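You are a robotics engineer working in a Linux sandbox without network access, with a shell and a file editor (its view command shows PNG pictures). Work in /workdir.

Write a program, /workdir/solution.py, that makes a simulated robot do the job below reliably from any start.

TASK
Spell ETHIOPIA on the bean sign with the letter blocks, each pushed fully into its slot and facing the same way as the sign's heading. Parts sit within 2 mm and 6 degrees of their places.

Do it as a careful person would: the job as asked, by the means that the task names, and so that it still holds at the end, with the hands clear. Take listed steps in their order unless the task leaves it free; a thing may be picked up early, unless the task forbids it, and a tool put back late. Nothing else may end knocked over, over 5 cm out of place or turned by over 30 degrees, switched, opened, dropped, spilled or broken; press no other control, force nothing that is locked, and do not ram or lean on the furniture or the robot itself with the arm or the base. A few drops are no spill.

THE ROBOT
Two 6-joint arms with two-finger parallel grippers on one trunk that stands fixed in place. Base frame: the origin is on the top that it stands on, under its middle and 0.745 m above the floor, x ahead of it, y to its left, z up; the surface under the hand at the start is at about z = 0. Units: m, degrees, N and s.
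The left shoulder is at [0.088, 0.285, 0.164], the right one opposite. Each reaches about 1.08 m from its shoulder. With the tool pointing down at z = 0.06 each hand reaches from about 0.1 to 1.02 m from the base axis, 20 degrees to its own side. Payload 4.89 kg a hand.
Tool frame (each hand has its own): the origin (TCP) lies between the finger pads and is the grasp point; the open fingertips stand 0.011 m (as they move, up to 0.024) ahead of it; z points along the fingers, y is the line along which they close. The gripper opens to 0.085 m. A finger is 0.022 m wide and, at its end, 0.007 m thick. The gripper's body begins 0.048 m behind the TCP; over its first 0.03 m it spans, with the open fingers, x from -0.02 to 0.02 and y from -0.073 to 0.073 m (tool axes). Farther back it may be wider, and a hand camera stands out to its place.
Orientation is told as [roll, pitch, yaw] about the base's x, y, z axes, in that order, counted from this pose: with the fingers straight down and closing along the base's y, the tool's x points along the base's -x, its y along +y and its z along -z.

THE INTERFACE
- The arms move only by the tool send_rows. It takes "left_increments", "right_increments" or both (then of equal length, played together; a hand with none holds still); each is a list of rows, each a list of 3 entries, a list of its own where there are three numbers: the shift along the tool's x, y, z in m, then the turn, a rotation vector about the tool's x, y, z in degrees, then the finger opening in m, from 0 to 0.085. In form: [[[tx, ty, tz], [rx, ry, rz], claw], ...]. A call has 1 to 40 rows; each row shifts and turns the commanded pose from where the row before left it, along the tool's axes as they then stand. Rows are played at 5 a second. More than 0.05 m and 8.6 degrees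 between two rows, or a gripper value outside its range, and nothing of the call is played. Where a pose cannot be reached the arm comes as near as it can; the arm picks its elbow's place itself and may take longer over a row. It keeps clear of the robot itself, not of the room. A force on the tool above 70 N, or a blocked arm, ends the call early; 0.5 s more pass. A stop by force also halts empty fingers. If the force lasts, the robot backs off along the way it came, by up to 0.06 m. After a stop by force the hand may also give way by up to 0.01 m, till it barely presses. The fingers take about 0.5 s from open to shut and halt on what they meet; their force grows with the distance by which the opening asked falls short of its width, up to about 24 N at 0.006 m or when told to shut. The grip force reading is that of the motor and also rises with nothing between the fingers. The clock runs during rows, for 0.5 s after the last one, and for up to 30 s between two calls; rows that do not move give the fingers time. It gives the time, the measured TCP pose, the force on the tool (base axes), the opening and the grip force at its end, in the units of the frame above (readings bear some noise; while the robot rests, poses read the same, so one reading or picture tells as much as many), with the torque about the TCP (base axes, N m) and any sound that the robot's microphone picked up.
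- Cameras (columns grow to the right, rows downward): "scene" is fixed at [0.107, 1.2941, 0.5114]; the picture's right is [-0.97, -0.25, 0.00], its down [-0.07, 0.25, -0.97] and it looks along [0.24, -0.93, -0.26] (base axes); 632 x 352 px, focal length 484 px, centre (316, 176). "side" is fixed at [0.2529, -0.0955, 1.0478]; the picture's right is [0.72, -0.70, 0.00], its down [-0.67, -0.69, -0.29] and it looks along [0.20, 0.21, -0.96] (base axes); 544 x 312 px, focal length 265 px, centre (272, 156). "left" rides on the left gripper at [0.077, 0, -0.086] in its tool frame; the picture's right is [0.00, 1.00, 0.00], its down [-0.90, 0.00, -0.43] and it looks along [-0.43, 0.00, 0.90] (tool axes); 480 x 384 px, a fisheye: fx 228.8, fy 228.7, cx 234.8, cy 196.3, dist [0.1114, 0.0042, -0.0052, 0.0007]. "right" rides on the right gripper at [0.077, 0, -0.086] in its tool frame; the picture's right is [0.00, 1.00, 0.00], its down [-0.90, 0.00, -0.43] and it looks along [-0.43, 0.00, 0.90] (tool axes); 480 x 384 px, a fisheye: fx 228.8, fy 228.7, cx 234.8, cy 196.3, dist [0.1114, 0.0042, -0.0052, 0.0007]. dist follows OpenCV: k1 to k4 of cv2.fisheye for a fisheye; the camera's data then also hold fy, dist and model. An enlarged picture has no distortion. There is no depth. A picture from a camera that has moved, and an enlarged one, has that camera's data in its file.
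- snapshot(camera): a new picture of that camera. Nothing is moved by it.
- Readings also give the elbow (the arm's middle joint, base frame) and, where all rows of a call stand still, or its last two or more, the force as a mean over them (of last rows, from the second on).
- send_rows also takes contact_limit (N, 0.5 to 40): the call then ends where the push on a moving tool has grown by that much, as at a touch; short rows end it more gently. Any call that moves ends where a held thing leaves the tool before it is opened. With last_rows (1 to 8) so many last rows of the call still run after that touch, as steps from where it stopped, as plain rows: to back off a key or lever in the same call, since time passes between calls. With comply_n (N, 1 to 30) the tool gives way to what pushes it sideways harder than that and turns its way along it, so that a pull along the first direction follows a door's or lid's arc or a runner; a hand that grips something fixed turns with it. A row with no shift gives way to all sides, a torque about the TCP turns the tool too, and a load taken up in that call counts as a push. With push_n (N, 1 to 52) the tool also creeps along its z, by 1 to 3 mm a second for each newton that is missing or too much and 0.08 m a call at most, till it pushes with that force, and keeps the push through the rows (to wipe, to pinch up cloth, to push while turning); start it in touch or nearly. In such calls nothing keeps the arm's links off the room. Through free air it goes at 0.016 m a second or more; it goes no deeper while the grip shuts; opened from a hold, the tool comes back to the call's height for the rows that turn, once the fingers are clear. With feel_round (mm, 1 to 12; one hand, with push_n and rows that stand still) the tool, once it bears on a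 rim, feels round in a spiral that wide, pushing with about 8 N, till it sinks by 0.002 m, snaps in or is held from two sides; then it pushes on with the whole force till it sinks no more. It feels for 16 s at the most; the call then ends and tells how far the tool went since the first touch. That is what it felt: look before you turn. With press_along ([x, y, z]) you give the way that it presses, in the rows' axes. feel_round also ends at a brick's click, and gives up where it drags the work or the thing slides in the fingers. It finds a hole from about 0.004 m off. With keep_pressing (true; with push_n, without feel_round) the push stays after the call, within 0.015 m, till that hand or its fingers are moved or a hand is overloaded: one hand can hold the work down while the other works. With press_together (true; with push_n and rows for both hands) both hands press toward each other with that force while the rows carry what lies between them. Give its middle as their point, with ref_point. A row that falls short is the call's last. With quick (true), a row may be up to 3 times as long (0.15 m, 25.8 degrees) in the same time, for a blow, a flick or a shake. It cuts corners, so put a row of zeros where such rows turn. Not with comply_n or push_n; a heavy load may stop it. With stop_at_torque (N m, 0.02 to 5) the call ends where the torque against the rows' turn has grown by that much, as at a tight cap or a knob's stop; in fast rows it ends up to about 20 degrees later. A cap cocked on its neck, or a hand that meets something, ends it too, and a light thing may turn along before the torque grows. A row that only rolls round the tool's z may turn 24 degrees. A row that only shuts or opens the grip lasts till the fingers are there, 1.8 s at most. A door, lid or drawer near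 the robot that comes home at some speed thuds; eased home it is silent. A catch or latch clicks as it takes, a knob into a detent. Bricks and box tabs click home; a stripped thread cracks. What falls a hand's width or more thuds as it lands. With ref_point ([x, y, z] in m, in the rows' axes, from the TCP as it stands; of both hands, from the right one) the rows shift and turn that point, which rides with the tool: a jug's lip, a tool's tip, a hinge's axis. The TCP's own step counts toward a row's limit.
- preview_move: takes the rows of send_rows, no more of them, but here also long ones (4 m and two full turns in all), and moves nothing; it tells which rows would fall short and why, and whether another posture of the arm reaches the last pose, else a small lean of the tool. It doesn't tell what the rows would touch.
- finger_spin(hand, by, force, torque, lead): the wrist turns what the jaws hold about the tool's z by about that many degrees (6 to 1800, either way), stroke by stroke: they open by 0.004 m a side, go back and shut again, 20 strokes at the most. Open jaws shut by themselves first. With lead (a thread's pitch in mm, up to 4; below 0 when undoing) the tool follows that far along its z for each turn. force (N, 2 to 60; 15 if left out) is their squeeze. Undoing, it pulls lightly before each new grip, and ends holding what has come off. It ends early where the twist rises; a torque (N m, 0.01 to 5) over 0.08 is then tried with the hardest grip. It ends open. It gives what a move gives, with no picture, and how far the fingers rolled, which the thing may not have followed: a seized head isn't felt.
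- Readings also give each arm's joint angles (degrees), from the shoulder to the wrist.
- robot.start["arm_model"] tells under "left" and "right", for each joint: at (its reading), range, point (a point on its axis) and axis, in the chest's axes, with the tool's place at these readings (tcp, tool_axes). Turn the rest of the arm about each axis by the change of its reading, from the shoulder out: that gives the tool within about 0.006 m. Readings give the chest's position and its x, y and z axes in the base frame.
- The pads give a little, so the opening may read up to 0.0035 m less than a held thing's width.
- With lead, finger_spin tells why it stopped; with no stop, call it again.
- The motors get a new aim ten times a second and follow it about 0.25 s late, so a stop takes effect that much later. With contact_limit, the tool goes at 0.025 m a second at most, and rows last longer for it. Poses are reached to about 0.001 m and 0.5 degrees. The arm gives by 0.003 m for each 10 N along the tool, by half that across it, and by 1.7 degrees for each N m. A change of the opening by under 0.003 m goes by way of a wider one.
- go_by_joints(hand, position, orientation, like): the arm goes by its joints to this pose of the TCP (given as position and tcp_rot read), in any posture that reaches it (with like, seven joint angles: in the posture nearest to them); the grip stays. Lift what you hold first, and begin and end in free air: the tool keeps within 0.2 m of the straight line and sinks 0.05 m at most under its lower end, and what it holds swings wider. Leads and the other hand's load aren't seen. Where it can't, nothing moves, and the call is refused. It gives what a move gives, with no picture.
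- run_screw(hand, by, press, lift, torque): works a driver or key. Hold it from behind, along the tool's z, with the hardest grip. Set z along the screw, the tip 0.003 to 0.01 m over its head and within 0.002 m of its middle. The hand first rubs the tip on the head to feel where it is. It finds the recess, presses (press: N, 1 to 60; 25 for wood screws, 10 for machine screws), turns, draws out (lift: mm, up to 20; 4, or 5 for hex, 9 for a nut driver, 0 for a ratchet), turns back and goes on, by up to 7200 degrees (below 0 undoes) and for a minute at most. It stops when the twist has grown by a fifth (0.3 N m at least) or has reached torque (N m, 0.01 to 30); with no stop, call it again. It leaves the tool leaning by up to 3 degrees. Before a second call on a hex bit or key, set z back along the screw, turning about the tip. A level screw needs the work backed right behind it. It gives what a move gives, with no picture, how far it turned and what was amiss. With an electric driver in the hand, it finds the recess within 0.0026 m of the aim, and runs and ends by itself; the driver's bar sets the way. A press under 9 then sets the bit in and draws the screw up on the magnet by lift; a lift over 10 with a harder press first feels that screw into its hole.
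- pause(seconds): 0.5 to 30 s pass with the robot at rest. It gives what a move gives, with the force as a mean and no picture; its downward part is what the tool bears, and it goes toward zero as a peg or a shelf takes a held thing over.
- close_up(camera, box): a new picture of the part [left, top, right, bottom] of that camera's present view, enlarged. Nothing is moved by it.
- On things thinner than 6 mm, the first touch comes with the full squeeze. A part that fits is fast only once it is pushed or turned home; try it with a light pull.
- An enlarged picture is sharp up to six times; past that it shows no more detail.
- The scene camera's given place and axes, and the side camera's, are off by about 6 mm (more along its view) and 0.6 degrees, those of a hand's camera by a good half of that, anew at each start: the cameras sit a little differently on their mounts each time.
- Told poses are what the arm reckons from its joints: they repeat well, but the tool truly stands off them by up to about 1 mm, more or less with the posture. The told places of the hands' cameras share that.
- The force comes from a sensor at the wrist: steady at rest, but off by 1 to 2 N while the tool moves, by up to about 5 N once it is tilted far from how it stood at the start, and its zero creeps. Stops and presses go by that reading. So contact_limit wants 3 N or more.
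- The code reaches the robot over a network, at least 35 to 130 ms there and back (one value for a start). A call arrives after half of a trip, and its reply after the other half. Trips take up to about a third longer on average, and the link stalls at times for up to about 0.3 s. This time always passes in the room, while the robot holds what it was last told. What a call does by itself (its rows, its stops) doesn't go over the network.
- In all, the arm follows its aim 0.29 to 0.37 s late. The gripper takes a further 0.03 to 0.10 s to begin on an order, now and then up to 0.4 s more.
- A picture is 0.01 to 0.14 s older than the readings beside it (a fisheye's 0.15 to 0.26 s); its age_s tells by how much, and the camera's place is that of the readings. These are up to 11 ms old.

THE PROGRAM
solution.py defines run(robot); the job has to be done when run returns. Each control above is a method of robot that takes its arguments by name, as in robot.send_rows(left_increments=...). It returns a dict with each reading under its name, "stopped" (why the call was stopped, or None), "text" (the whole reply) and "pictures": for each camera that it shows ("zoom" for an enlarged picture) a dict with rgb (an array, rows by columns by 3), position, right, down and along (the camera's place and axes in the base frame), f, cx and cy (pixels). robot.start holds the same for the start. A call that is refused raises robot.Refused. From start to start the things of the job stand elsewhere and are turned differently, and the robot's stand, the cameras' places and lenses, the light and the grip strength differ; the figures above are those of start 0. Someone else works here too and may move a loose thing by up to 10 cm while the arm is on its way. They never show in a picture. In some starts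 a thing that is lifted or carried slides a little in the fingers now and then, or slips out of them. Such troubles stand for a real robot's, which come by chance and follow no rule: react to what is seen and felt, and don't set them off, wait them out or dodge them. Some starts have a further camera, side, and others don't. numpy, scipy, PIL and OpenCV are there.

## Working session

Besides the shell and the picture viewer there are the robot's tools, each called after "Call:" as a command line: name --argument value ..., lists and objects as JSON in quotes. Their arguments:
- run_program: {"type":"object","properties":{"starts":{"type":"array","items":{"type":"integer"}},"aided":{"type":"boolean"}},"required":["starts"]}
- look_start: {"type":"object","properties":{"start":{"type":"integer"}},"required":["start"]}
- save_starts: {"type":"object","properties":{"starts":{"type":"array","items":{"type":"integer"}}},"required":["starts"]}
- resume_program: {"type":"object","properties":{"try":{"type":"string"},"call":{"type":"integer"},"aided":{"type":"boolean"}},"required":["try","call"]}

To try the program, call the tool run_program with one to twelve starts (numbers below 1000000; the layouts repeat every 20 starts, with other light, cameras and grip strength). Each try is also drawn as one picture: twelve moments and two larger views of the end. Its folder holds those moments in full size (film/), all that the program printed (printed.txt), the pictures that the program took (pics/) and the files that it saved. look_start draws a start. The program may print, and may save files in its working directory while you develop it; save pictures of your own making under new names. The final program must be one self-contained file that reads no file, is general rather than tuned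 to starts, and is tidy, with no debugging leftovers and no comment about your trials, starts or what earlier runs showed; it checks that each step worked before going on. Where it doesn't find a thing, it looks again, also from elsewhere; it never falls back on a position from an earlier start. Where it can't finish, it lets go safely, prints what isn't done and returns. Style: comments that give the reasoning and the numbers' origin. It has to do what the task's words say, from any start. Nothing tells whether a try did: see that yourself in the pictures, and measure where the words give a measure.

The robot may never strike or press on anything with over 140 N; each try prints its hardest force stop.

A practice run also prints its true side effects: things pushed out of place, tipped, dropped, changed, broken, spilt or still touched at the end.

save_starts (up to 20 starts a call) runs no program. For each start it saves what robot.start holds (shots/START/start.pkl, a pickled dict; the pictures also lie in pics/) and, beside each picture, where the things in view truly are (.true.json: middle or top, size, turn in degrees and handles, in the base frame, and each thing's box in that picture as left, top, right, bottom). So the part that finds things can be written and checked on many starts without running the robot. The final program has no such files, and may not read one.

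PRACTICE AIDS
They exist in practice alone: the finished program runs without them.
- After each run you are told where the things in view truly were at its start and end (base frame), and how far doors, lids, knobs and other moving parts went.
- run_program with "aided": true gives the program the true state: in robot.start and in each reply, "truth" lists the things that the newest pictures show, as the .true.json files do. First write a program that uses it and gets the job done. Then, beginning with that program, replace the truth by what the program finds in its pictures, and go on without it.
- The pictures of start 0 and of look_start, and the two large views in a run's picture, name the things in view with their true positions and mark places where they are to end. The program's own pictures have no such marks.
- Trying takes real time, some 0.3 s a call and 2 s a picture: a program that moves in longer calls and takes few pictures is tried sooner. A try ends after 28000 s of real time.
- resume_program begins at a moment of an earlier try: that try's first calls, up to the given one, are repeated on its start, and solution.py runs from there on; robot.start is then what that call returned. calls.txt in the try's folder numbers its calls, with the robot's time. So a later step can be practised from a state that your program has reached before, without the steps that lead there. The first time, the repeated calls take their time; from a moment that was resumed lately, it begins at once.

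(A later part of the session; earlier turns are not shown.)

```bash
cd /workdir && cat src/a_head.py src/b_arms.py src/c1_view.py
```

```text
"""Spell ETHIOPIA on the bean sign.

The hand cameras survey the table, are calibrated on the sign's slots, and find
and read the letter blocks. A standing block is gripped by its top and pushed
into its slot. A lying one is lifted by one hand and passed to the other, which
takes it by its top. Every step is checked by sight or touch; after a setback
the table is surveyed anew. At the end each letter is read back from the sign.

Lengths are in metres and angles in degrees, unless a comment says otherwise.
"""
import collections
import functools
import itertools

import cv2
import numpy as np
from scipy import ndimage
from scipy.optimize import least_squares
from scipy.spatial.distance import cdist
from scipy.spatial.transform import Rotation

WORD = "ETHIOPIA"
HANDS = ("right", "left")
OTHER = {"right": "left", "left": "right"}
X, Y, Z = np.eye(3)


class Setback(Exception):
    """A step did not work out; the program looks again and plans anew."""


# --------------------------------------------------------------------------
# Poses (4 x 4 matrices) and boxes (a pose and three half sizes)
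# --------------------------------------------------------------------------

def pose(position=(0, 0, 0), axes=np.eye(3)):
    matrix = np.eye(4)
    matrix[:3, :3], matrix[:3, 3] = axes, position
    return matrix


def rotation(axis, degrees):
    return pose(axes=Rotation.from_rotvec(axis * degrees, degrees=True).as_matrix())


def axes_from(z, x):
    """Right-handed axes with this z, and x as near as can be to the given."""
    z = z / np.linalg.norm(z)
    x = x - z * (x @ z)
    x = x / np.linalg.norm(x)
    return np.column_stack([x, np.cross(z, x), z])


def heading(degrees):
    return np.array([np.cos(np.radians(degrees)), np.sin(np.radians(degrees)), 0.0])


def pointing_down(position, yaw):
    """The tool with its fingers straight down, at the yaw that readings tell."""
    return pose(position, axes_from(-Z, -heading(yaw)))


def shifted(matrix, by):
    return pose(by) @ matrix


def apply(matrix, points):
    return points @ matrix[:3, :3].T + matrix[:3, 3]


def turn_between(a, b):
    """The rotation vector, in a's axes, that leads from a to b."""
    return Rotation.from_matrix(a[:3, :3].T @ b[:3, :3]).as_rotvec(degrees=True)


def apart(a, b):
    """The distance and the angle between two poses."""
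    return np.array([np.linalg.norm(a[:3, 3] - b[:3, 3]), np.linalg.norm(turn_between(a, b))])


def box(low, high):
    return pose(np.add(low, high) / 2), np.abs(np.subtract(high, low)) / 2


def placed(frame, boxes):
    return [(frame @ own, half) for own, half in boxes]


def points_in(boxes, spacing):
    """Points that fill these boxes, corners included, at most so far apart."""
    def filling(half):
        lines = [np.linspace(-h, h, int(2 * h / spacing) + 2) for h in half]
        return np.stack(np.meshgrid(*lines), axis=-1).reshape(-1, 3)
    return np.vstack([apply(frame, filling(half)) for frame, half in boxes])


def seen_from_boxes(points, boxes):
    """The points in each box's own axes, and the boxes' half sizes to match."""
    frames, halves = (np.array(column) for column in zip(*boxes))
    return (points.reshape(-1, 3) - frames[:, None, :3, 3]) @ frames[:, :3, :3], halves[:, None]


def clearance(points, boxes):
    """The least distance from the points to the boxes; negative inside one."""
    if not boxes:
        return np.inf
    local, halves = seen_from_boxes(points, boxes)
    beyond = np.abs(local) - halves
    return np.min(np.linalg.norm(np.maximum(beyond, 0), axis=-1) + np.minimum(beyond.max(axis=-1), 0))


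def hidden(eye, points, boxes):
    """Which points lie behind a box; one that merely touches a box does not."""
    start, halves = seen_from_boxes(eye, boxes)
    way = seen_from_boxes(points, boxes)[0] - start + 1e-12
    crossings = (-halves - start) / way, (halves - start) / way
    enters, leaves = np.minimum(*crossings).max(axis=-1), np.maximum(*crossings).min(axis=-1)
    return ((enters < leaves) & (enters < 0.98) & (leaves > 0)).any(axis=0).reshape(points.shape[:-1])


def plane_grid(frame, half_x, half_y, step):
    """Points on the x-y plane of a frame, x along the rows, centred on its origin."""
    xs, ys = (step * np.arange(-round(half / step), round(half / step) + 1) for half in (half_x, half_y))
    return apply(frame, np.stack([*np.meshgrid(xs, ys), np.zeros((len(ys), len(xs)))], axis=-1))


# --------------------------------------------------------------------------
# The arms: kinematics and the room that they take
# --------------------------------------------------------------------------

# Lengths and ranges from robot.start["arm_model"], for the right arm; the left
# one is its mirror image. The ranges are narrowed by a few degrees, and the
# fifth joint is kept 20 degrees from the wrist's singular postures.
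ARM_FOOT = np.array([0.06, -0.42, 0.164])
UPPER_ARM, FOREARM, WRIST, HAND = 0.425, 0.392, 0.100, 0.242
SHOULDER_ASIDE, ELBOW_ASIDE, WRIST_ASIDE = 0.138, -0.131, 0.127
JOINT_LOW = np.array([-100, -60, 12, -60, 20, -172])
JOINT_HIGH = np.array([110, 105, 160, 268, 160, 172])
MIRROR = {"right": np.array([1, 1, 1]), "left": np.array([1, -1, 1])}

# The idle arm waits with its fingers 0.6 m up, above the other arm's wrist,
# and with its shoulder turned away from the sign.
PARKED = np.array([20.0, -15.0, 55.0, 40.0, 90.0, 20.0])


def forward(hand, joints):
    """The tool's pose, and the arm's corner points from the foot outward."""
    pan, lift, elbow, bend, tilt, roll = np.radians(joints)
    out = heading(joints[0])
    aside = np.cross(Z, out)

    def leaning(angle):
        return np.sin(angle) * out + np.cos(angle) * Z

    wrist = leaning(lift + elbow - bend + np.pi / 2)
    corners = np.cumsum([ARM_FOOT, SHOULDER_ASIDE * aside, UPPER_ARM * leaning(lift),
                         ELBOW_ASIDE * aside, FOREARM * leaning(lift + elbow),
                         WRIST_ASIDE * aside, WRIST * wrist], axis=0)
    z = np.cos(tilt) * aside - np.sin(tilt) * leaning(lift + elbow - bend)
    x = -np.cos(roll) * wrist - np.sin(roll) * np.cross(z, wrist)
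    mirror = MIRROR[hand]
    tool = pose((corners[-1] + HAND * z) * mirror, axes_from(z * mirror, x * mirror))
    return tool, corners * mirror


def inverse(hand, tool):
    """The joints for this pose with the elbow up, or None if out of reach."""
    x, z, position = (tool[:3, column] * MIRROR[hand] for column in (0, 2, 3))
    reach = position - HAND * z - ARM_FOOT
    offset = (SHOULDER_ASIDE + ELBOW_ASIDE + WRIST_ASIDE) / np.hypot(*reach[:2])
    if offset >= 1:
        return None
    pan = np.arctan2(reach[1], reach[0]) - np.arcsin(offset)
    out = heading(np.degrees(pan))
    pitch = np.arctan2(-z @ out, -z[2])
    wrist = np.cos(pitch) * out - np.sin(pitch) * Z
    far, high = (reach - WRIST * wrist) @ out, (reach - WRIST * wrist)[2]
    cosine = (far ** 2 + high ** 2 - UPPER_ARM ** 2 - FOREARM ** 2) / (2 * UPPER_ARM * FOREARM)
    if abs(cosine) >= 1:
        return None
    elbow = np.arccos(cosine)
    lift = np.arctan2(far, high) - np.arctan2(FOREARM * np.sin(elbow), UPPER_ARM + FOREARM * cosine)
    joints = np.degrees([pan, lift, elbow, lift + elbow - pitch, np.arccos(z @ np.cross(Z, out)),
                         np.arctan2(-x @ np.cross(z, wrist), -x @ wrist)])
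    return joints if np.all((JOINT_LOW <= joints) & (joints <= JOINT_HIGH)) else None


def beads(start, end, radius, count):
    """A rod as a string of spheres: rows of x, y, z and radius."""
    return np.column_stack([np.linspace(start, end, count), np.full(count, radius)])


def gap(spheres, others):
    return np.min(cdist(spheres[:, :3], others[:, :3]) - spheres[:, 3:] - others[:, 3])


# The trunk between the arms (foot, bracket, leaning pole) and the links'
# radii are measured in pictures of the robot.
TRUNK = np.vstack([beads([0, 0, 0.02], [0, 0, 0.06], 0.06, 2),
                   beads([-0.1, 0, 0.115], [0.05, 0, 0.115], 0.035, 5),
                   beads([-0.03, 0, 0.12], [-0.2, 0, 1.0], 0.03, 24)])

# In tool axes: the gripper's body, its knuckles, the fingers and the camera.
HAND_SPHERES = np.vstack([beads([0, 0, -0.27], [0, 0, -0.085], 0.044, 6),
                          beads([0, -0.045, -0.06], [0, 0.045, -0.06], 0.03, 4),
                          beads([0, -0.04, -0.005], [0, 0.04, -0.005], 0.025, 4),
                          beads([0.05, 0, -0.11], [0.085, 0, -0.1], 0.032, 2)])
LOAD_SPHERE = [0, 0, 0.028, 0.038]   # round a held block


def arm_spheres(hand, joints, loaded=False):
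    """The spheres of the arm's inner part, forearm, wrist and hand."""
    tool, (foot, shoulder, upper, elbow, wrist1, wrist2, wrist3) = forward(hand, joints)
    inner = np.vstack([beads(foot * [1, 1, 0], foot, 0.07, 4),
                       beads(foot, shoulder + 0.12 * (shoulder - foot), 0.063, 4),
                       beads(shoulder, upper, 0.054, 10),
                       beads(upper + 0.12 * (upper - elbow), elbow, 0.06, 4)])
    wrist = np.vstack([beads(wrist1 + 0.15 * (wrist1 - wrist2), wrist2, 0.044, 4),
                       beads(wrist2, wrist3, 0.046, 3)])
    own = np.vstack([HAND_SPHERES, LOAD_SPHERE]) if loaded else HAND_SPHERES
    return inner, beads(elbow, wrist1, 0.044, 10), wrist, np.column_stack([apply(tool, own[:, :3]), own[:, 3]])


# --------------------------------------------------------------------------
# The gripper's shape and the hand cameras
# --------------------------------------------------------------------------

OPEN = 0.085

# The hand camera in tool axes, as the robot's description gives it.
CAMERA_ON_TOOL = pose([0.077, 0, -0.086], axes_from(np.array([-0.431, 0, 0.902]), Y))

# A finger in slices, measured in side views: how far back from the tip a slice
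# begins and ends, its half width, and its thickness outward from the pad.
FINGER = [(0.000, 0.006, 0.011, 0.0075), (0.006, 0.012, 0.011, 0.016), (0.012, 0.019, 0.011, 0.019),
          (0.019, 0.032, 0.012, 0.025), (0.032, 0.046, 0.014, 0.032)]

# Behind the palm: the gripper's body, its plug housing, and the camera.
WRIST_BOXES = [box([-0.04, -0.04, -0.16], [0.04, 0.04, -0.078]), box([-0.058, -0.03, -0.12], [0, 0.03, -0.08]),
               box([0.04, -0.03, -0.13], [0.105, 0.03, -0.078])]


def tip_ahead(opening):
    """How far the fingertips are ahead of the TCP.

    They swing on 57.5 mm links: 11 mm ahead when open, 24 mm when nearly shut."""
    return np.sqrt(0.0575 ** 2 - (opening / 2 - 0.0055) ** 2) - 0.033


def finger_boxes(opening):
    """Both fingers, their knuckles and the palm, in tool axes."""
    inner, tip = opening / 2, tip_ahead(opening)
    boxes = []
    for side in (-1, 1):
        boxes += [box([-half, side * inner, tip - begins], [half, side * (inner + thickness), tip - ends])
                  for begins, ends, half, thickness in FINGER]
        boxes += [box([-0.02, side * min(inner, 0.02), tip - 0.046], [0.02, side * (inner + 0.034), -0.048])]
    return boxes + [box([-0.02, -0.073, -0.085], [0.02, 0.073, -0.048])]


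@functools.cache
def gripper_points(opening):
    """Points that fill the gripper; closest near the tips, where room is tight."""
    boxes = finger_boxes(opening) + WRIST_BOXES
    return np.vstack([points_in([part], 0.0045 if part[0][2, 3] > -0.005 else 0.012 if part[1][0] < 0.03 else 0.03)
                      for part in boxes])


class View:
    """One picture of a hand camera, with the gripper as it then stood.

    The camera's place is worked out from the tool's and the mount's error: the
    place that the picture tells strays from the tool's by up to 3 mm."""

    def __init__(self, hand, picture, tool, opening, mount, other_hand=()):
        self.hand, self.picture, self.tool, self.mount = hand, picture, tool, mount
        told = axes_from(np.array(picture["along"]), np.array(picture["right"]))
        self.aim = pose(axes=(tool @ CAMERA_ON_TOOL)[:3, :3].T @ told)   # a close-up looks at its box's middle
        self.fingers = placed(tool, finger_boxes(opening))
        self.blockers = self.fingers + list(other_hand)
        self.fisheye = picture.get("model") == "fisheye"
        self.blur = 0.7 if self.fisheye else 1.5   # pixels; a close-up has more to spare
        # Logarithms make an edge equally strong in glare and in shadow; the
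        # added 12 keeps the grain of dark parts small.
        self.shade = np.log(cv2.GaussianBlur(picture["rgb"].astype(np.float32), (0, 0), self.blur) + 12)

    @property
    def camera(self):
        return self.tool @ CAMERA_ON_TOOL @ self.mount @ self.aim

    @property
    def eye(self):
        return self.camera[:3, 3]

    def project(self, points):
        """The pixels (column, row) at which points of the base frame appear."""
        lens, camera = self.picture, self.camera.astype(points.dtype)
        local = (points - camera[:3, 3]) @ camera[:3, :3]
        if self.fisheye:
            radius = np.hypot(local[..., 0], local[..., 1]) + 1e-12
            angle = np.minimum(np.arctan2(radius, local[..., 2]), 1.6)   # the formula fails behind the lens
            scale = angle * np.polyval(np.array([*lens["dist"][::-1], 1], points.dtype), angle ** 2) / radius
        else:
            scale = 1 / np.maximum(local[..., 2], 1e-6)
        # The told centre counts from the picture's corner, not a pixel's middle.
        return np.stack([local[..., 0] * scale * lens["f"] + (lens["cx"] - 0.5),
                         local[..., 1] * scale * lens.get("fy", lens["f"]) + (lens["cy"] - 0.5)], axis=-1)

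    def shows(self, pixels, border=3):
        """Which pixels are in the picture; the fisheye's corners are black."""
        size = np.array(self.shade.shape[1::-1])
        inside = ((pixels > border) & (pixels < size - border)).all(axis=-1)
        if self.fisheye:
            inside &= np.linalg.norm(pixels - [self.picture["cx"], self.picture["cy"]], axis=-1) < 272 - border
        return inside

    def sees(self, points, boxes=()):
        """Which points are in the picture, and behind no gripper and no box."""
        return self.shows(self.project(points)) & ~hidden(self.eye, points, self.blockers + list(boxes))

    def beside_fingers(self):
        """A mask of the pixels that show the room: quicker than sees for many points."""
        mask = np.ascontiguousarray(self.shows(np.indices(self.shade.shape[1::-1]).T), np.uint8)
        for part in self.fingers:
            cv2.fillConvexPoly(mask, cv2.convexHull(np.int32(self.project(points_in([part], 0.01)))), 0)
        return np.float32(cv2.erode(mask, np.ones((5, 5), np.uint8)))

    @staticmethod
    def at(image, pixels):
        """An image's values at pixels of any array shape; 0 outside of it."""
        flat = pixels.reshape(-1, 2).astype(np.float32)
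        padded = np.resize(flat, (len(flat) // 1000 + 1, 1000, 2))   # remap wants rows of limited length
        values = cv2.remap(image, padded, None, cv2.INTER_LINEAR)
        return values.reshape(-1, *image.shape[2:])[:len(flat)].reshape(pixels.shape[:-1] + image.shape[2:])

    def colours(self, points):
        """The log colours at these points, and whether each is beside the fingers."""
        pixels = self.project(points)
        return self.at(self.shade, pixels), self.at(self.beside_fingers, pixels) > 0.99
```

```bash
cd /workdir && cat src/c2_sign.py src/c3_blocks.py src/c4_letters.py src/c5_held.py
```

```text
# --------------------------------------------------------------------------
# Finding the sign, and calibrating the hand cameras on its slots
# --------------------------------------------------------------------------

# The sign's frame: origin in the middle of its top, x in the reading
# direction, y away from the reader, z up. Sizes are measured in close-ups.
SIGN_TOP = 0.057
SLOT_PITCH = 0.043
SLOT_HALF = np.array([0.0125, 0.0045])
SLOT_RIM = -0.001      # the dark opening begins under a chamfer

# What stands fixed, in the frame of a sign that is read from the robot's side:
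# the sign, the rack behind it, the board under both, and the table. The sizes
# and the distances of the room's walls are measured in pictures.
FIXTURES = [box([-0.185, -0.036, -SIGN_TOP], [0.185, 0.035, 0]),
            box([-0.278, 0.112, -SIGN_TOP], [0.278, 0.148, 0.028 - SIGN_TOP]),
            box([-0.29, -0.065, -SIGN_TOP], [0.29, 0.185, 0.012 - SIGN_TOP]),
            box([-1, -1, -1], [1, 1, -SIGN_TOP])]
WALL_BEHIND_SIGN, WALL_RIGHT_OF_SIGN = 0.46, 0.66


def slot_frame(sign, slot):
    return sign @ pose([(slot - (len(WORD) - 1) / 2) * SLOT_PITCH, 0, 0])


def find_sign(view):
    """The sign's frame to a few millimetres from one view, or None.

    The sign is the place where eight dark spots at the slots' pitch lie in a
    row on reddish wood. It is taken to be read from the robot's side."""
    step = 0.002
    grid = plane_grid(pose([view.eye[0], view.eye[1], SIGN_TOP]), 0.45, 0.45, step)
    colours, free = view.colours(grid)
    red = cv2.GaussianBlur(colours[..., 0], (0, 0), 1)
    darker = cv2.morphologyEx(red, cv2.MORPH_BLACKHAT, np.ones((9, 9), np.uint8))
    wood = cv2.blur((colours[..., 0] - colours[..., 1] > 0.2) * np.float32(free), (15, 15))
    spots = np.minimum(darker, 0.5) * wood
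    best = (0, None)
    for angle in range(-180, 0):
        along = heading(angle)[:2] * SLOT_PITCH / step
        score = 0
        for place in np.arange(-3.5, 4, 0.5):   # the slots count for it, the webs between against
            shift = np.float32([[1, 0, -place * along[0]], [0, 1, -place * along[1]]])
            score = score + cv2.warpAffine(spots, shift, spots.shape[::-1]) * (1 if place % 1 else -1)
        score = cv2.GaussianBlur(score, (0, 0), 1.5)
        if score.max() > best[0]:
            best = (score.max(), pose(grid.reshape(-1, 3)[score.argmax()], axes_from(Z, heading(angle))))
    return best[1] if best[0] > 0.6 else None


def find_slot(view, slot, search):
    """Where the view shows the middle of the slot expected at this frame, or None.

    The opening is the rectangle whose four sides all step from dark to light."""
    step, reach = 0.00025, 4
    half = np.round(SLOT_HALF / step).astype(int)
    grid = plane_grid(slot @ pose([0, 0, SLOT_RIM]), *(SLOT_HALF + search + 2 * reach * step), step)
    colours, free = view.colours(grid)
    sight = view.eye - slot[:3, 3]
    if not free.all() or sight[2] < np.hypot(*sight[:2]):   # flatter than 45 degrees, the rim hides it
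        return None
    red = cv2.GaussianBlur(colours[..., 0], (0, 0), 1.2)
    ends = cv2.blur(np.gradient(red, axis=1), (1, 2 * half[1] - 7))
    sides = cv2.blur(np.gradient(red, axis=0), (2 * half[0] - 7, 1))
    steps = np.array([np.roll(ends, -half[0], 1), -np.roll(ends, half[0], 1),
                      np.roll(sides, -half[1], 0), -np.roll(sides, half[1], 0)])
    inside = np.s_[half[1] + 2 * reach:-half[1] - 2 * reach, half[0] + 2 * reach:-half[0] - 2 * reach]
    score = np.sqrt(np.maximum(steps, 0)).mean(axis=0)[inside]
    row, column = np.unravel_index(score.argmax(), score.shape)
    if steps[:, *inside][:, row, column].min() < 0.012:
        return None
    weights = np.maximum(score - 0.9 * score.max(), 0)
    return np.tensordot(weights, grid[inside], 2) / weights.sum()


def calibrate(views, sign, mounts_too):
    """Fit the sign's frame, and the cameras' mounts if asked, to the slots in the views.

    A mount is off by some 4 mm and 0.4 degrees, which views at different yaws
    tell apart from the sign's own place. The mounts are set in the views.
    Returns the frame, and how many of each hand's sightings agree with it."""
    def unpack(numbers):
        for hand, mount in zip(HANDS, numbers[3:].reshape(-1, 6)):
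            for view in views:
                if view.hand == hand:
                    view.mount = pose(mount[:3], Rotation.from_rotvec(mount[3:]).as_matrix())
        return sign @ pose([*numbers[:2], 0]) @ rotation(Z, np.degrees(numbers[2]))

    def slot_errors(numbers):   # in units of the 0.3 pixels that are to be expected
        frame = unpack(numbers)
        return np.array([(view.project(apply(slot_frame(frame, slot), SLOT_RIM * Z)) - pixel) / 0.3
                         for view, slot, pixel in sightings]).reshape(-1, 2)

    expected = np.r_[0.005, 0.005, 0.005, np.tile(np.repeat([0.004, 0.007], 3), 2 * mounts_too)]
    numbers = np.zeros(len(expected))
    for search in (0.016, 0.003):
        frame, sightings = unpack(numbers), []
        for view, slot in itertools.product(views, range(len(WORD))):
            middle = find_slot(view, slot_frame(frame, slot), search)
            if middle is not None:
                sightings.append((view, slot, view.project(middle)))
        numbers = least_squares(lambda trial: np.r_[trial / expected, slot_errors(trial).ravel()],
                                numbers, loss="soft_l1", x_scale=0.004).x
    agree = np.abs(slot_errors(numbers)).max(axis=1) < 3
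    return unpack(numbers), collections.Counter(view.hand for (view, _, _), good in zip(sightings, agree) if good)


def heading_is_in_front(views, sign):
    """Whether the heading is on the side of the sign that the frame takes for its front.

    The heading is a black strip with white letters; the other side is bare wood."""
    back = plane_grid(sign @ pose([0, 0.035, -0.018], axes_from(Y, X)), 0.12, 0.008, 0.004)
    reds = [np.median((colours[..., 0] - colours[..., 2])[free]) for view in views
            if (view.eye - sign[:3, 3]) @ sign[:3, 1] > 0.15
            for colours, free in [view.colours(back)] if free.mean() > 0.3]
    return not reds or np.median(reds) > 0.15


# --------------------------------------------------------------------------
# Finding the blocks
# --------------------------------------------------------------------------

# A block's frame: origin in the middle of its cream body, axes as the sign's
# when it is seated. So the letter is on the -y face and the brown tenon on the
# -z end. The sizes are measured in close-ups.
BODY = np.array([0.018, 0.008, 0.023])   # half sizes
TENON = box([-0.012, -0.004, -0.035], [0.012, 0.004, -0.023])
BLOCK_BOXES = [box(-BODY, BODY), TENON]
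BLOCK_POINTS = points_in(BLOCK_BOXES, 0.006)
BEVEL = 0.0003                           # rounded edges look this much smaller

# How a block rests: which of its axes is upright, and its top's height. Flat,
# on edge or on the tenon, on the table or the board; in the rack; in the sign.
RESTING = [(1, 0.016), (1, 0.028), (0, 0.036), (0, 0.048), (2, 0.058), (2, 0.070), (2, 0.074), (2, 0.103)]

# The body's twelve edges: the two faces that meet in each, and points along it.
EDGE_FACES = np.array([np.insert(sides, axis, 0) for axis in range(3)
                       for sides in itertools.product((-1, 1), repeat=2)])
EDGE_POINTS = (EDGE_FACES[:, None] + (EDGE_FACES == 0)[:, None] * np.linspace(-0.85, 0.85, 8)[:, None]) * (BODY - BEVEL)

# A true block's outline scores 0.6 to 0.8; chance edges stay under 0.5.
GOOD_FIT = 0.52


class Block:
    """A letter block. Till its letter is read, the frame may face either way."""

    def __init__(self, frame):
        self.frame, self.letter = frame, None
        self.blank = False   # whether the +y face has been seen to be bare

    @property
    def middle(self):
        return self.frame[:3, 3]


def boxes_of(blocks):
    return [part for block in blocks for part in placed(block.frame, BLOCK_BOXES)]


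def is_pale(colours):
    """Log red less log green is about 0 for cream and grey, -0.4 for the board, 0.4 for wood."""
    return np.abs(colours[..., 0] - colours[..., 1]) < 0.17


def is_brown(colours):
    """Log red less log blue is 0.5 or more for wood, and under 0.3 for cream."""
    return colours[..., 0] - colours[..., 2] > 0.35


def outline_score(views, frames, boxes, slack=0.0):
    """How well the body's edges lie on steps of colour, from 0 to 1, for each frame.

    A step counts half at 8 % of brightness, so that no single strong edge
    decides. With slack an edge may lie that far from its step. The frames lie
    close together: what is hidden at the first is left out for all."""
    total, weight = 0, 4.0   # few edges in sight make no good score
    points = np.float32(np.einsum("fij,epj->fepi", frames[:, :3, :3], EDGE_POINTS) + frames[:, None, None, :3, 3])
    for view in views:
        eye = (view.eye - frames[:, :3, 3])[:, None] @ frames[:, :3, :3]
        facing = (eye * EDGE_FACES > BODY).any(axis=-1)
        seen = view.sees(points[0], boxes).reshape(12, 2, 4).all(axis=-1) * facing[..., None]
        pixels = view.project(points)
        along = pixels[:, :, -1:] - pixels[:, :, :1]
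        across = along[..., ::-1] * [1, -1] / (np.linalg.norm(along, axis=-1, keepdims=True) + 1e-6)
        across *= np.hypot(1.4 * view.blur, slack * view.picture["f"] / np.linalg.norm(eye[0]))
        steps = view.at(view.shade, pixels + across) - view.at(view.shade, pixels - across)
        # Averaging over half an edge before taking the size cancels the grain.
        contrast = np.sqrt(np.mean(steps.reshape(-1, 12, 2, 4, 3).mean(axis=3) ** 2, axis=-1))
        total = total + (seen * contrast / (contrast + 0.08)).sum(axis=(1, 2))
        weight = weight + seen.sum(axis=(1, 2))
    return total / weight


def fit_block(views, guess, boxes, shifts, turns, axes=np.eye(3), rounds=8, samples=80):
    """The frame near a guess that fits the views best, and its score.

    The guess may be off by about these shifts and turns, along and about the
    given axes. Each round samples round the best frames of the round before."""
    random = np.random.default_rng(0)
    spread = np.r_[shifts, np.radians(turns)]
    mean, scatter = np.zeros(6), np.eye(6)

    def frames_at(numbers):
        moves = numbers * spread
        frames = np.tile(guess, (len(moves), 1, 1))
        frames[:, :3, 3] += moves[:, :3] @ axes.T
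        frames[:, :3, :3] = Rotation.from_rotvec(moves[:, 3:] @ axes.T).as_matrix() @ guess[:3, :3]
        return frames

    for _ in range(rounds):
        numbers = random.multivariate_normal(mean, scatter, samples)
        numbers[0] = mean
        # A turn moves the edges by about 15 mm a radian.
        slack = 0.4 * np.linalg.norm(np.sqrt(np.diag(scatter)) * spread * np.repeat([1, 0.015], 3))
        # Where the picture leaves a choice, the frame nearest to the guess wins.
        merit = outline_score(views, frames_at(numbers), boxes, slack) - 0.002 * np.sum(numbers ** 2, axis=1)
        best = numbers[np.argsort(-merit)[:samples // 8]]
        scatter = 0.3 * scatter + 0.7 * (best - mean).T @ (best - mean) / len(best)
        mean = best.mean(axis=0)
    fitted = frames_at(mean[None])
    return fitted[0], outline_score(views, fitted, boxes)[0]


def nearest_views(views, point, count=7):
    showing = [view for view in views if view.sees(point)]
    return sorted(showing, key=lambda view: np.linalg.norm(view.eye - point) / view.picture["f"])[:count]


def resting_frame(upright, middle, angle):
    """A block with this axis upright and the longer of the others at this angle."""
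    longer = 0 if upright == 2 else 2
    third = 3 - upright - longer
    axes = np.zeros((3, 3))
    axes[:, upright], axes[:, longer] = Z, heading(angle)
    axes[:, third] = np.cross(axes[:, (third + 1) % 3], axes[:, (third + 2) % 3])
    return pose(middle, axes)


def edge_field(views, grid):
    """The views' mean edge direction on a plane, and how often it looks cream or grey.

    Directions are complex numbers with the angle doubled, so that it does not
    matter which side is the brighter. Only edges that truly lie on the plane
    fall together in all views. Near views count most."""
    field, pale, count = 0, 0, 1e-3
    for view in views:
        colours, free = view.colours(grid)
        weight = free * np.exp(-np.sum((grid - view.eye)[..., :2] ** 2, axis=-1) / 0.3 ** 2)
        slope = (cv2.Sobel(colours, -1, 1, 0) + 1j * cv2.Sobel(colours, -1, 0, 1)) / 4
        field = field + weight * (slope ** 2).mean(axis=-1) / ((np.abs(slope) ** 2).mean(axis=-1) + 0.06 ** 2)
        pale = pale + weight * is_pale(colours)
        count = count + weight
    return field / (count + 0.5), pale / count


def line_kernel(middle, reach):
    """A filter that averages along a line, given in pixels from its centre."""
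    points = middle + np.linspace(-0.8, 0.8, 24)[:, None] * reach
    columns, rows = (np.maximum(1 - np.abs(np.arange(-16, 17) - points[:, [axis]]), 0) for axis in (0, 1))
    return np.float32(rows.T @ columns / len(points))


def top_faces(views, area, half_size, resting, least):
    """Guesses at blocks, best first, from pale rectangles at their tops' heights.

    A true top scores 0.5 to 0.85 and chance edges seldom more than 0.4."""
    step, angles, guesses = 0.002, np.arange(0, 180, 7.5), []
    for upright, height in resting:
        grid = np.float32(plane_grid(pose([*area[:2], height]), *half_size, step))
        field, pale = edge_field(views, grid)
        short, long = np.sort(np.delete(BODY, upright)) / step
        scores = []
        for angle in angles:
            along, across = long * heading(angle)[:2], short * heading(angle + 90)[:2]
            aligned = np.float32(np.real(field * np.exp(-2j * np.radians(angle))))
            sides = [cv2.filter2D(polarity * aligned, -1, line_kernel(side * middle, reach))
                     for polarity, middle, reach in ((1, along, across), (-1, across, along)) for side in (-1, 1)]
            scores.append(np.prod(np.maximum(sides, 0.01), axis=0) ** 0.25)   # all four sides must show
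        score, best_angle = np.max(scores, axis=0) * (cv2.blur(pale, (5, 5)) > 0.7), angles[np.argmax(scores, axis=0)]
        for peak in zip(*np.nonzero((score > least) & (score == ndimage.maximum_filter(score, 9)))):
            guesses.append((score[peak], resting_frame(upright, grid[peak] - BODY[upright] * Z, best_angle[peak])))
    return [frame for _, frame in sorted(guesses, key=lambda guess: -guess[0])]


def tenon_redness(views, frame, boxes):
    """Log red less log blue where the tenon should be: 0.5 or more if it is there."""
    points = apply(frame, points_in([(TENON[0], TENON[1] * [0.6, 0.3, 0.3])], 0.008))
    reds = [(view.colours(points)[0] @ [1, 0, -1])[view.sees(points, [*boxes, (frame, BODY)])] for view in views]
    reds = np.concatenate([[0.0], *reds])
    return np.median(reds)


def tenon_first(views, frame, boxes):
    """The frame with its -z end where the tenon is, or None if neither end has one."""
    ends = [frame, frame @ rotation(X, 180)]
    reds = [tenon_redness(views, end, boxes) for end in ends]
    return ends[np.argmax(reds)] if max(reds) > 0.35 else None


def overlaps(frame, boxes):
    return clearance(apply(frame, BLOCK_POINTS), boxes) < -0.0025


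def resting_blocks(views, area, half_size, fixtures):
    """The blocks that rest level on the table or the board, or in a slot."""
    blocks = []
    for guess in top_faces(views, area, half_size, RESTING, 0.35):
        if overlaps(guess, boxes_of(blocks)):
            continue
        near, boxes = nearest_views(views, guess[:3, 3]), fixtures + boxes_of(blocks)
        frame, score = fit_block(near, guess, boxes, [0.0015, 0.0015, 0], [0, 0, 4], rounds=6, samples=48)
        if frame[2, 2] < 0.5:
            frame = tenon_first(near, frame, boxes)
        if frame is not None and score > GOOD_FIT:
            blocks.append(Block(frame))
    return blocks


# --------------------------------------------------------------------------
# Reading the letters
# --------------------------------------------------------------------------

def arc(middle, half_width, half_height, first, last):
    angles = np.radians(np.linspace(first, last, 20))
    return [(middle[0] + half_width * np.cos(angle), middle[1] + half_height * np.sin(angle)) for angle in angles]


# The strokes' centre lines in mm from the middle of the face, traced from
# close-ups. C, K, L and N are the spare blocks, which must not pass for others.
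STROKES = {
    "A": [[(-10, -11), (0, 11), (10, -11)], [(-6, -4.5), (6, -4.5)]],
    "C": [arc((1, 0), 9.5, 11, 35, 325)],
    "E": [[(7.5, 10.5), (-6.5, 10.5), (-6.5, -10.5), (7.5, -10.5)], [(-6.5, 0), (6.5, 0)]],
    "H": [[(-8, 11), (-8, -11)], [(8, 11), (8, -11)], [(-8, 0.5), (8, 0.5)]],
    "I": [[(0, 11), (0, -11)]],
    "K": [[(-8, 11), (-8, -11)], [(7, 11), (-8, -3)], [(-2, 2), (9, -11)]],
    "L": [[(-6, 11), (-6, -10.5), (7.5, -10.5)]],
    "N": [[(-8, -11), (-8, 11), (8, -11), (8, 11)]],
    "O": [arc((0, 0), 9.7, 11, 0, 360)],
    "P": [[(-7, -11), (-7, 10.5), *arc((1.5, 4.2), 6.3, 6.3, 90, -90), (-7, -2)]],
    "T": [[(-8.5, 10.5), (8.5, 10.5)], [(0, 10.5), (0, -11)]],
}
BLANK = " "


@functools.cache
def glyph(letter):
    """The letter at two pixels a mm, rows running upward; strokes are 4.6 mm wide."""
    canvas = np.zeros((69 * 4, 57 * 4), np.uint8)
    lines = [np.int32(np.array(stroke) * 8 + [57 * 2, 69 * 2]) for stroke in STROKES[letter]]
    cv2.polylines(canvas, lines, False, 255, 37)
    return cv2.resize(np.float32(canvas), (57, 69), interpolation=cv2.INTER_AREA)


def face_of(frame):
    """The frame of a block's -y face: x to the reader's right, y up, z toward him."""
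    return frame @ pose([0, -BODY[1], 0], axes_from(-Y, X))


def read_face(views, frame, boxes):
    """The letter on a block's -y face, BLANK, or None if the views leave a doubt."""
    face = face_of(frame)
    grid = plane_grid(face, 0.016, 0.019, 0.0005)   # 2 mm more all round than a glyph
    matches, inks, weights = [], [], []
    for view in views:
        if (view.eye - face[:3, 3]) @ face[:3, 2] <= 0 or not view.sees(grid[8:-8:6, 5:-5:6], boxes).all():
            continue
        pixels = view.project(grid)
        stretch = np.linalg.inv(pixels[[38, 39], [33, 32]] - pixels[38, 32])   # grid steps for each pixel
        blur = 1.3 * view.blur * np.linalg.norm(stretch, axis=0)
        if blur.max() > 6:   # 3 mm: the bars of an E would merge
            continue
        light = view.at(view.shade, pixels).mean(axis=-1)
        # Ink is what is dark and under 10 mm wide, so shading does not count.
        ink = 1 - np.exp(-cv2.morphologyEx(light, cv2.MORPH_BLACKHAT, np.ones((21, 21), np.uint8)))
        matches.append([cv2.matchTemplate(ink, cv2.GaussianBlur(glyph(letter), (0, 0), blur[0], sigmaY=blur[1]),
                                          cv2.TM_CCOEFF_NORMED).max() for letter in STROKES])
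        inks.append(np.percentile(ink[12:-12, 8:-8], 93))   # even an I covers more than the darkest 7 %
        weights.append(1 / (blur.max() ** 2 + 2))
    if not matches:
        return None
    misfits, ink = 1 - np.average(matches, axis=0, weights=weights), np.average(inks, weights=weights)
    best, second = np.sort(misfits)[:2]
    read_face.last = (list(STROKES)[misfits.argmin()], best, second, ink, sum(weights))  #DEV
    if ink < 0.12:
        return BLANK
    return list(STROKES)[misfits.argmin()] if ink > 0.2 and best < min(0.2, 0.6 * second) else None


def read_block(block, views, boxes):
    """Note what the views tell of a block, and turn its letter to the -y side."""
    for frame in (block.frame, block.frame @ rotation(Z, 180)):
        reading = read_face(views, frame, boxes)
        if reading == BLANK:
            block.frame, block.blank = frame @ rotation(Z, 180), True
        elif reading:
            block.frame, block.letter = frame, reading
            return


# --------------------------------------------------------------------------
# Measuring a block between the fingers
# --------------------------------------------------------------------------

def between_fingers(view, eye, angles):
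    """Along a fan of rays: how well each lies on an edge (0 to 1), and its log colour.

    The rays lie in the tool's x-z plane, midway between the pads; their angles
    are in radians from the tool's z toward its -x."""
    middles = eye * [1, 0, 1] + 0.13 * np.column_stack([-np.sin(angles), 0 * angles, np.cos(angles)])
    strip = middles[:, None] + np.linspace(-0.0025, 0.0025, 12)[:, None] * Y   # narrower than the tenon
    pixels = view.project(apply(view.tool, strip))
    colours = view.at(view.shade, pixels).mean(axis=1)
    steps = np.sqrt(np.mean((np.roll(colours, 4, axis=0) - np.roll(colours, -4, axis=0)) ** 2, axis=1))
    shown = ndimage.binary_erosion(view.shows(pixels).all(axis=1), iterations=9)
    peaks = shown & (steps == ndimage.maximum_filter1d(steps, 9))
    nearness = np.exp(-0.5 * ((angles[:, None] - angles[peaks]) / 0.0035) ** 2)   # 0.45 mm at the block
    return np.max(nearness * steps[peaks] / (steps[peaks] + 0.08), axis=1, initial=0), colours


def fit_held(view, in_hand):
    """How a block lies in the hand, by that hand's camera; None if it is not made out.

    It can only slide along the pads and turn between them, so its edges that
    run from pad to pad tell all. Many poses are drawn as they are likely to
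    come about, and weighed by how well edges and colours then match. Points of
    the tool's x-z plane are complex numbers here."""
    angles, eye = np.arange(-0.2, 1.5, 0.001), apply(np.linalg.inv(view.tool), view.eye)
    on_edge, colours = between_fingers(view, eye, angles)
    in_plane = np.abs(in_hand[1, :3]) < 0.5
    parts = placed(in_hand, BLOCK_BOXES[:1 + in_plane[2]])   # end to end, the tenon is off the plane

    def in_sight(part, shares):
        points = apply(part[0], np.unique(shares * in_plane, axis=0) * (part[1] - BEVEL))
        return points[~hidden(eye, points, [(frame, half - 2 * BEVEL) for frame, half in parts])] @ [1, 0, 1j]

    # Half of the poses are off only by what the grip was. The others have slid
    # too: by up to 15 mm, roughly as gravity pulls, and with some turn.
    random, count = np.random.default_rng(0), 80000
    slid = np.arange(count) % 2
    turns = np.radians(np.where(slid, 3 * random.standard_t(3, count), random.normal(0, 0.8, count)))
    downward = np.angle(-view.tool[2, :3] @ [1, 0, 1j]) + random.normal(0, 0.3, count)
    shifts = (np.where(slid, 0.0015, 0.0007) * (random.normal(size=(count, 2)) @ [1, 1j])
              + slid * random.uniform(0, 0.015, count) * np.exp(1j * downward))
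    middle = in_hand[:3, 3] @ [1, 0, 1j]

    def rays_to(points):
        moved = middle + shifts[:, None] + (points - middle) * np.exp(1j * turns)[:, None]
        return np.angle((moved - eye @ [1, 0, 1j]) / 1j)

    corners = np.array(list(itertools.product((-1, 1), repeat=3)))
    edges = rays_to(np.concatenate([in_sight(part, corners) for part in parts]))
    found = np.interp(edges, angles, on_edge)
    faces = np.vstack([corners * np.roll([1, 0.6, 0.6], axis) for axis in np.flatnonzero(in_plane)])
    coloured = np.hstack([np.interp(rays_to(in_sight(part, faces)), angles, looks(colours))
                          for part, looks in zip(parts, (is_pale, is_brown))]).mean(axis=1)
    weights = np.prod(0.1 + found, axis=1) ** 2 * np.exp(8 * coloured) * np.where(slid, 0.3, 1)
    weights *= (np.abs(edges - edges[weights.argmax()]) < 0.012).all(axis=1)   # no mean over rival poses
    shift, turn, found, coloured = (np.average(values, 0, weights) for values in (shifts, turns, found, coloured))
    fit_held.last = found, coloured  #DEV
    if np.sort(found)[-2] < 0.25 or coloured < 0.75:
        return None
    return shifted(rotation(Y, -np.degrees(turn)) @ pose(axes=in_hand[:3, :3]), in_hand[:3, 3] + [shift.real, 0, shift.imag])
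```

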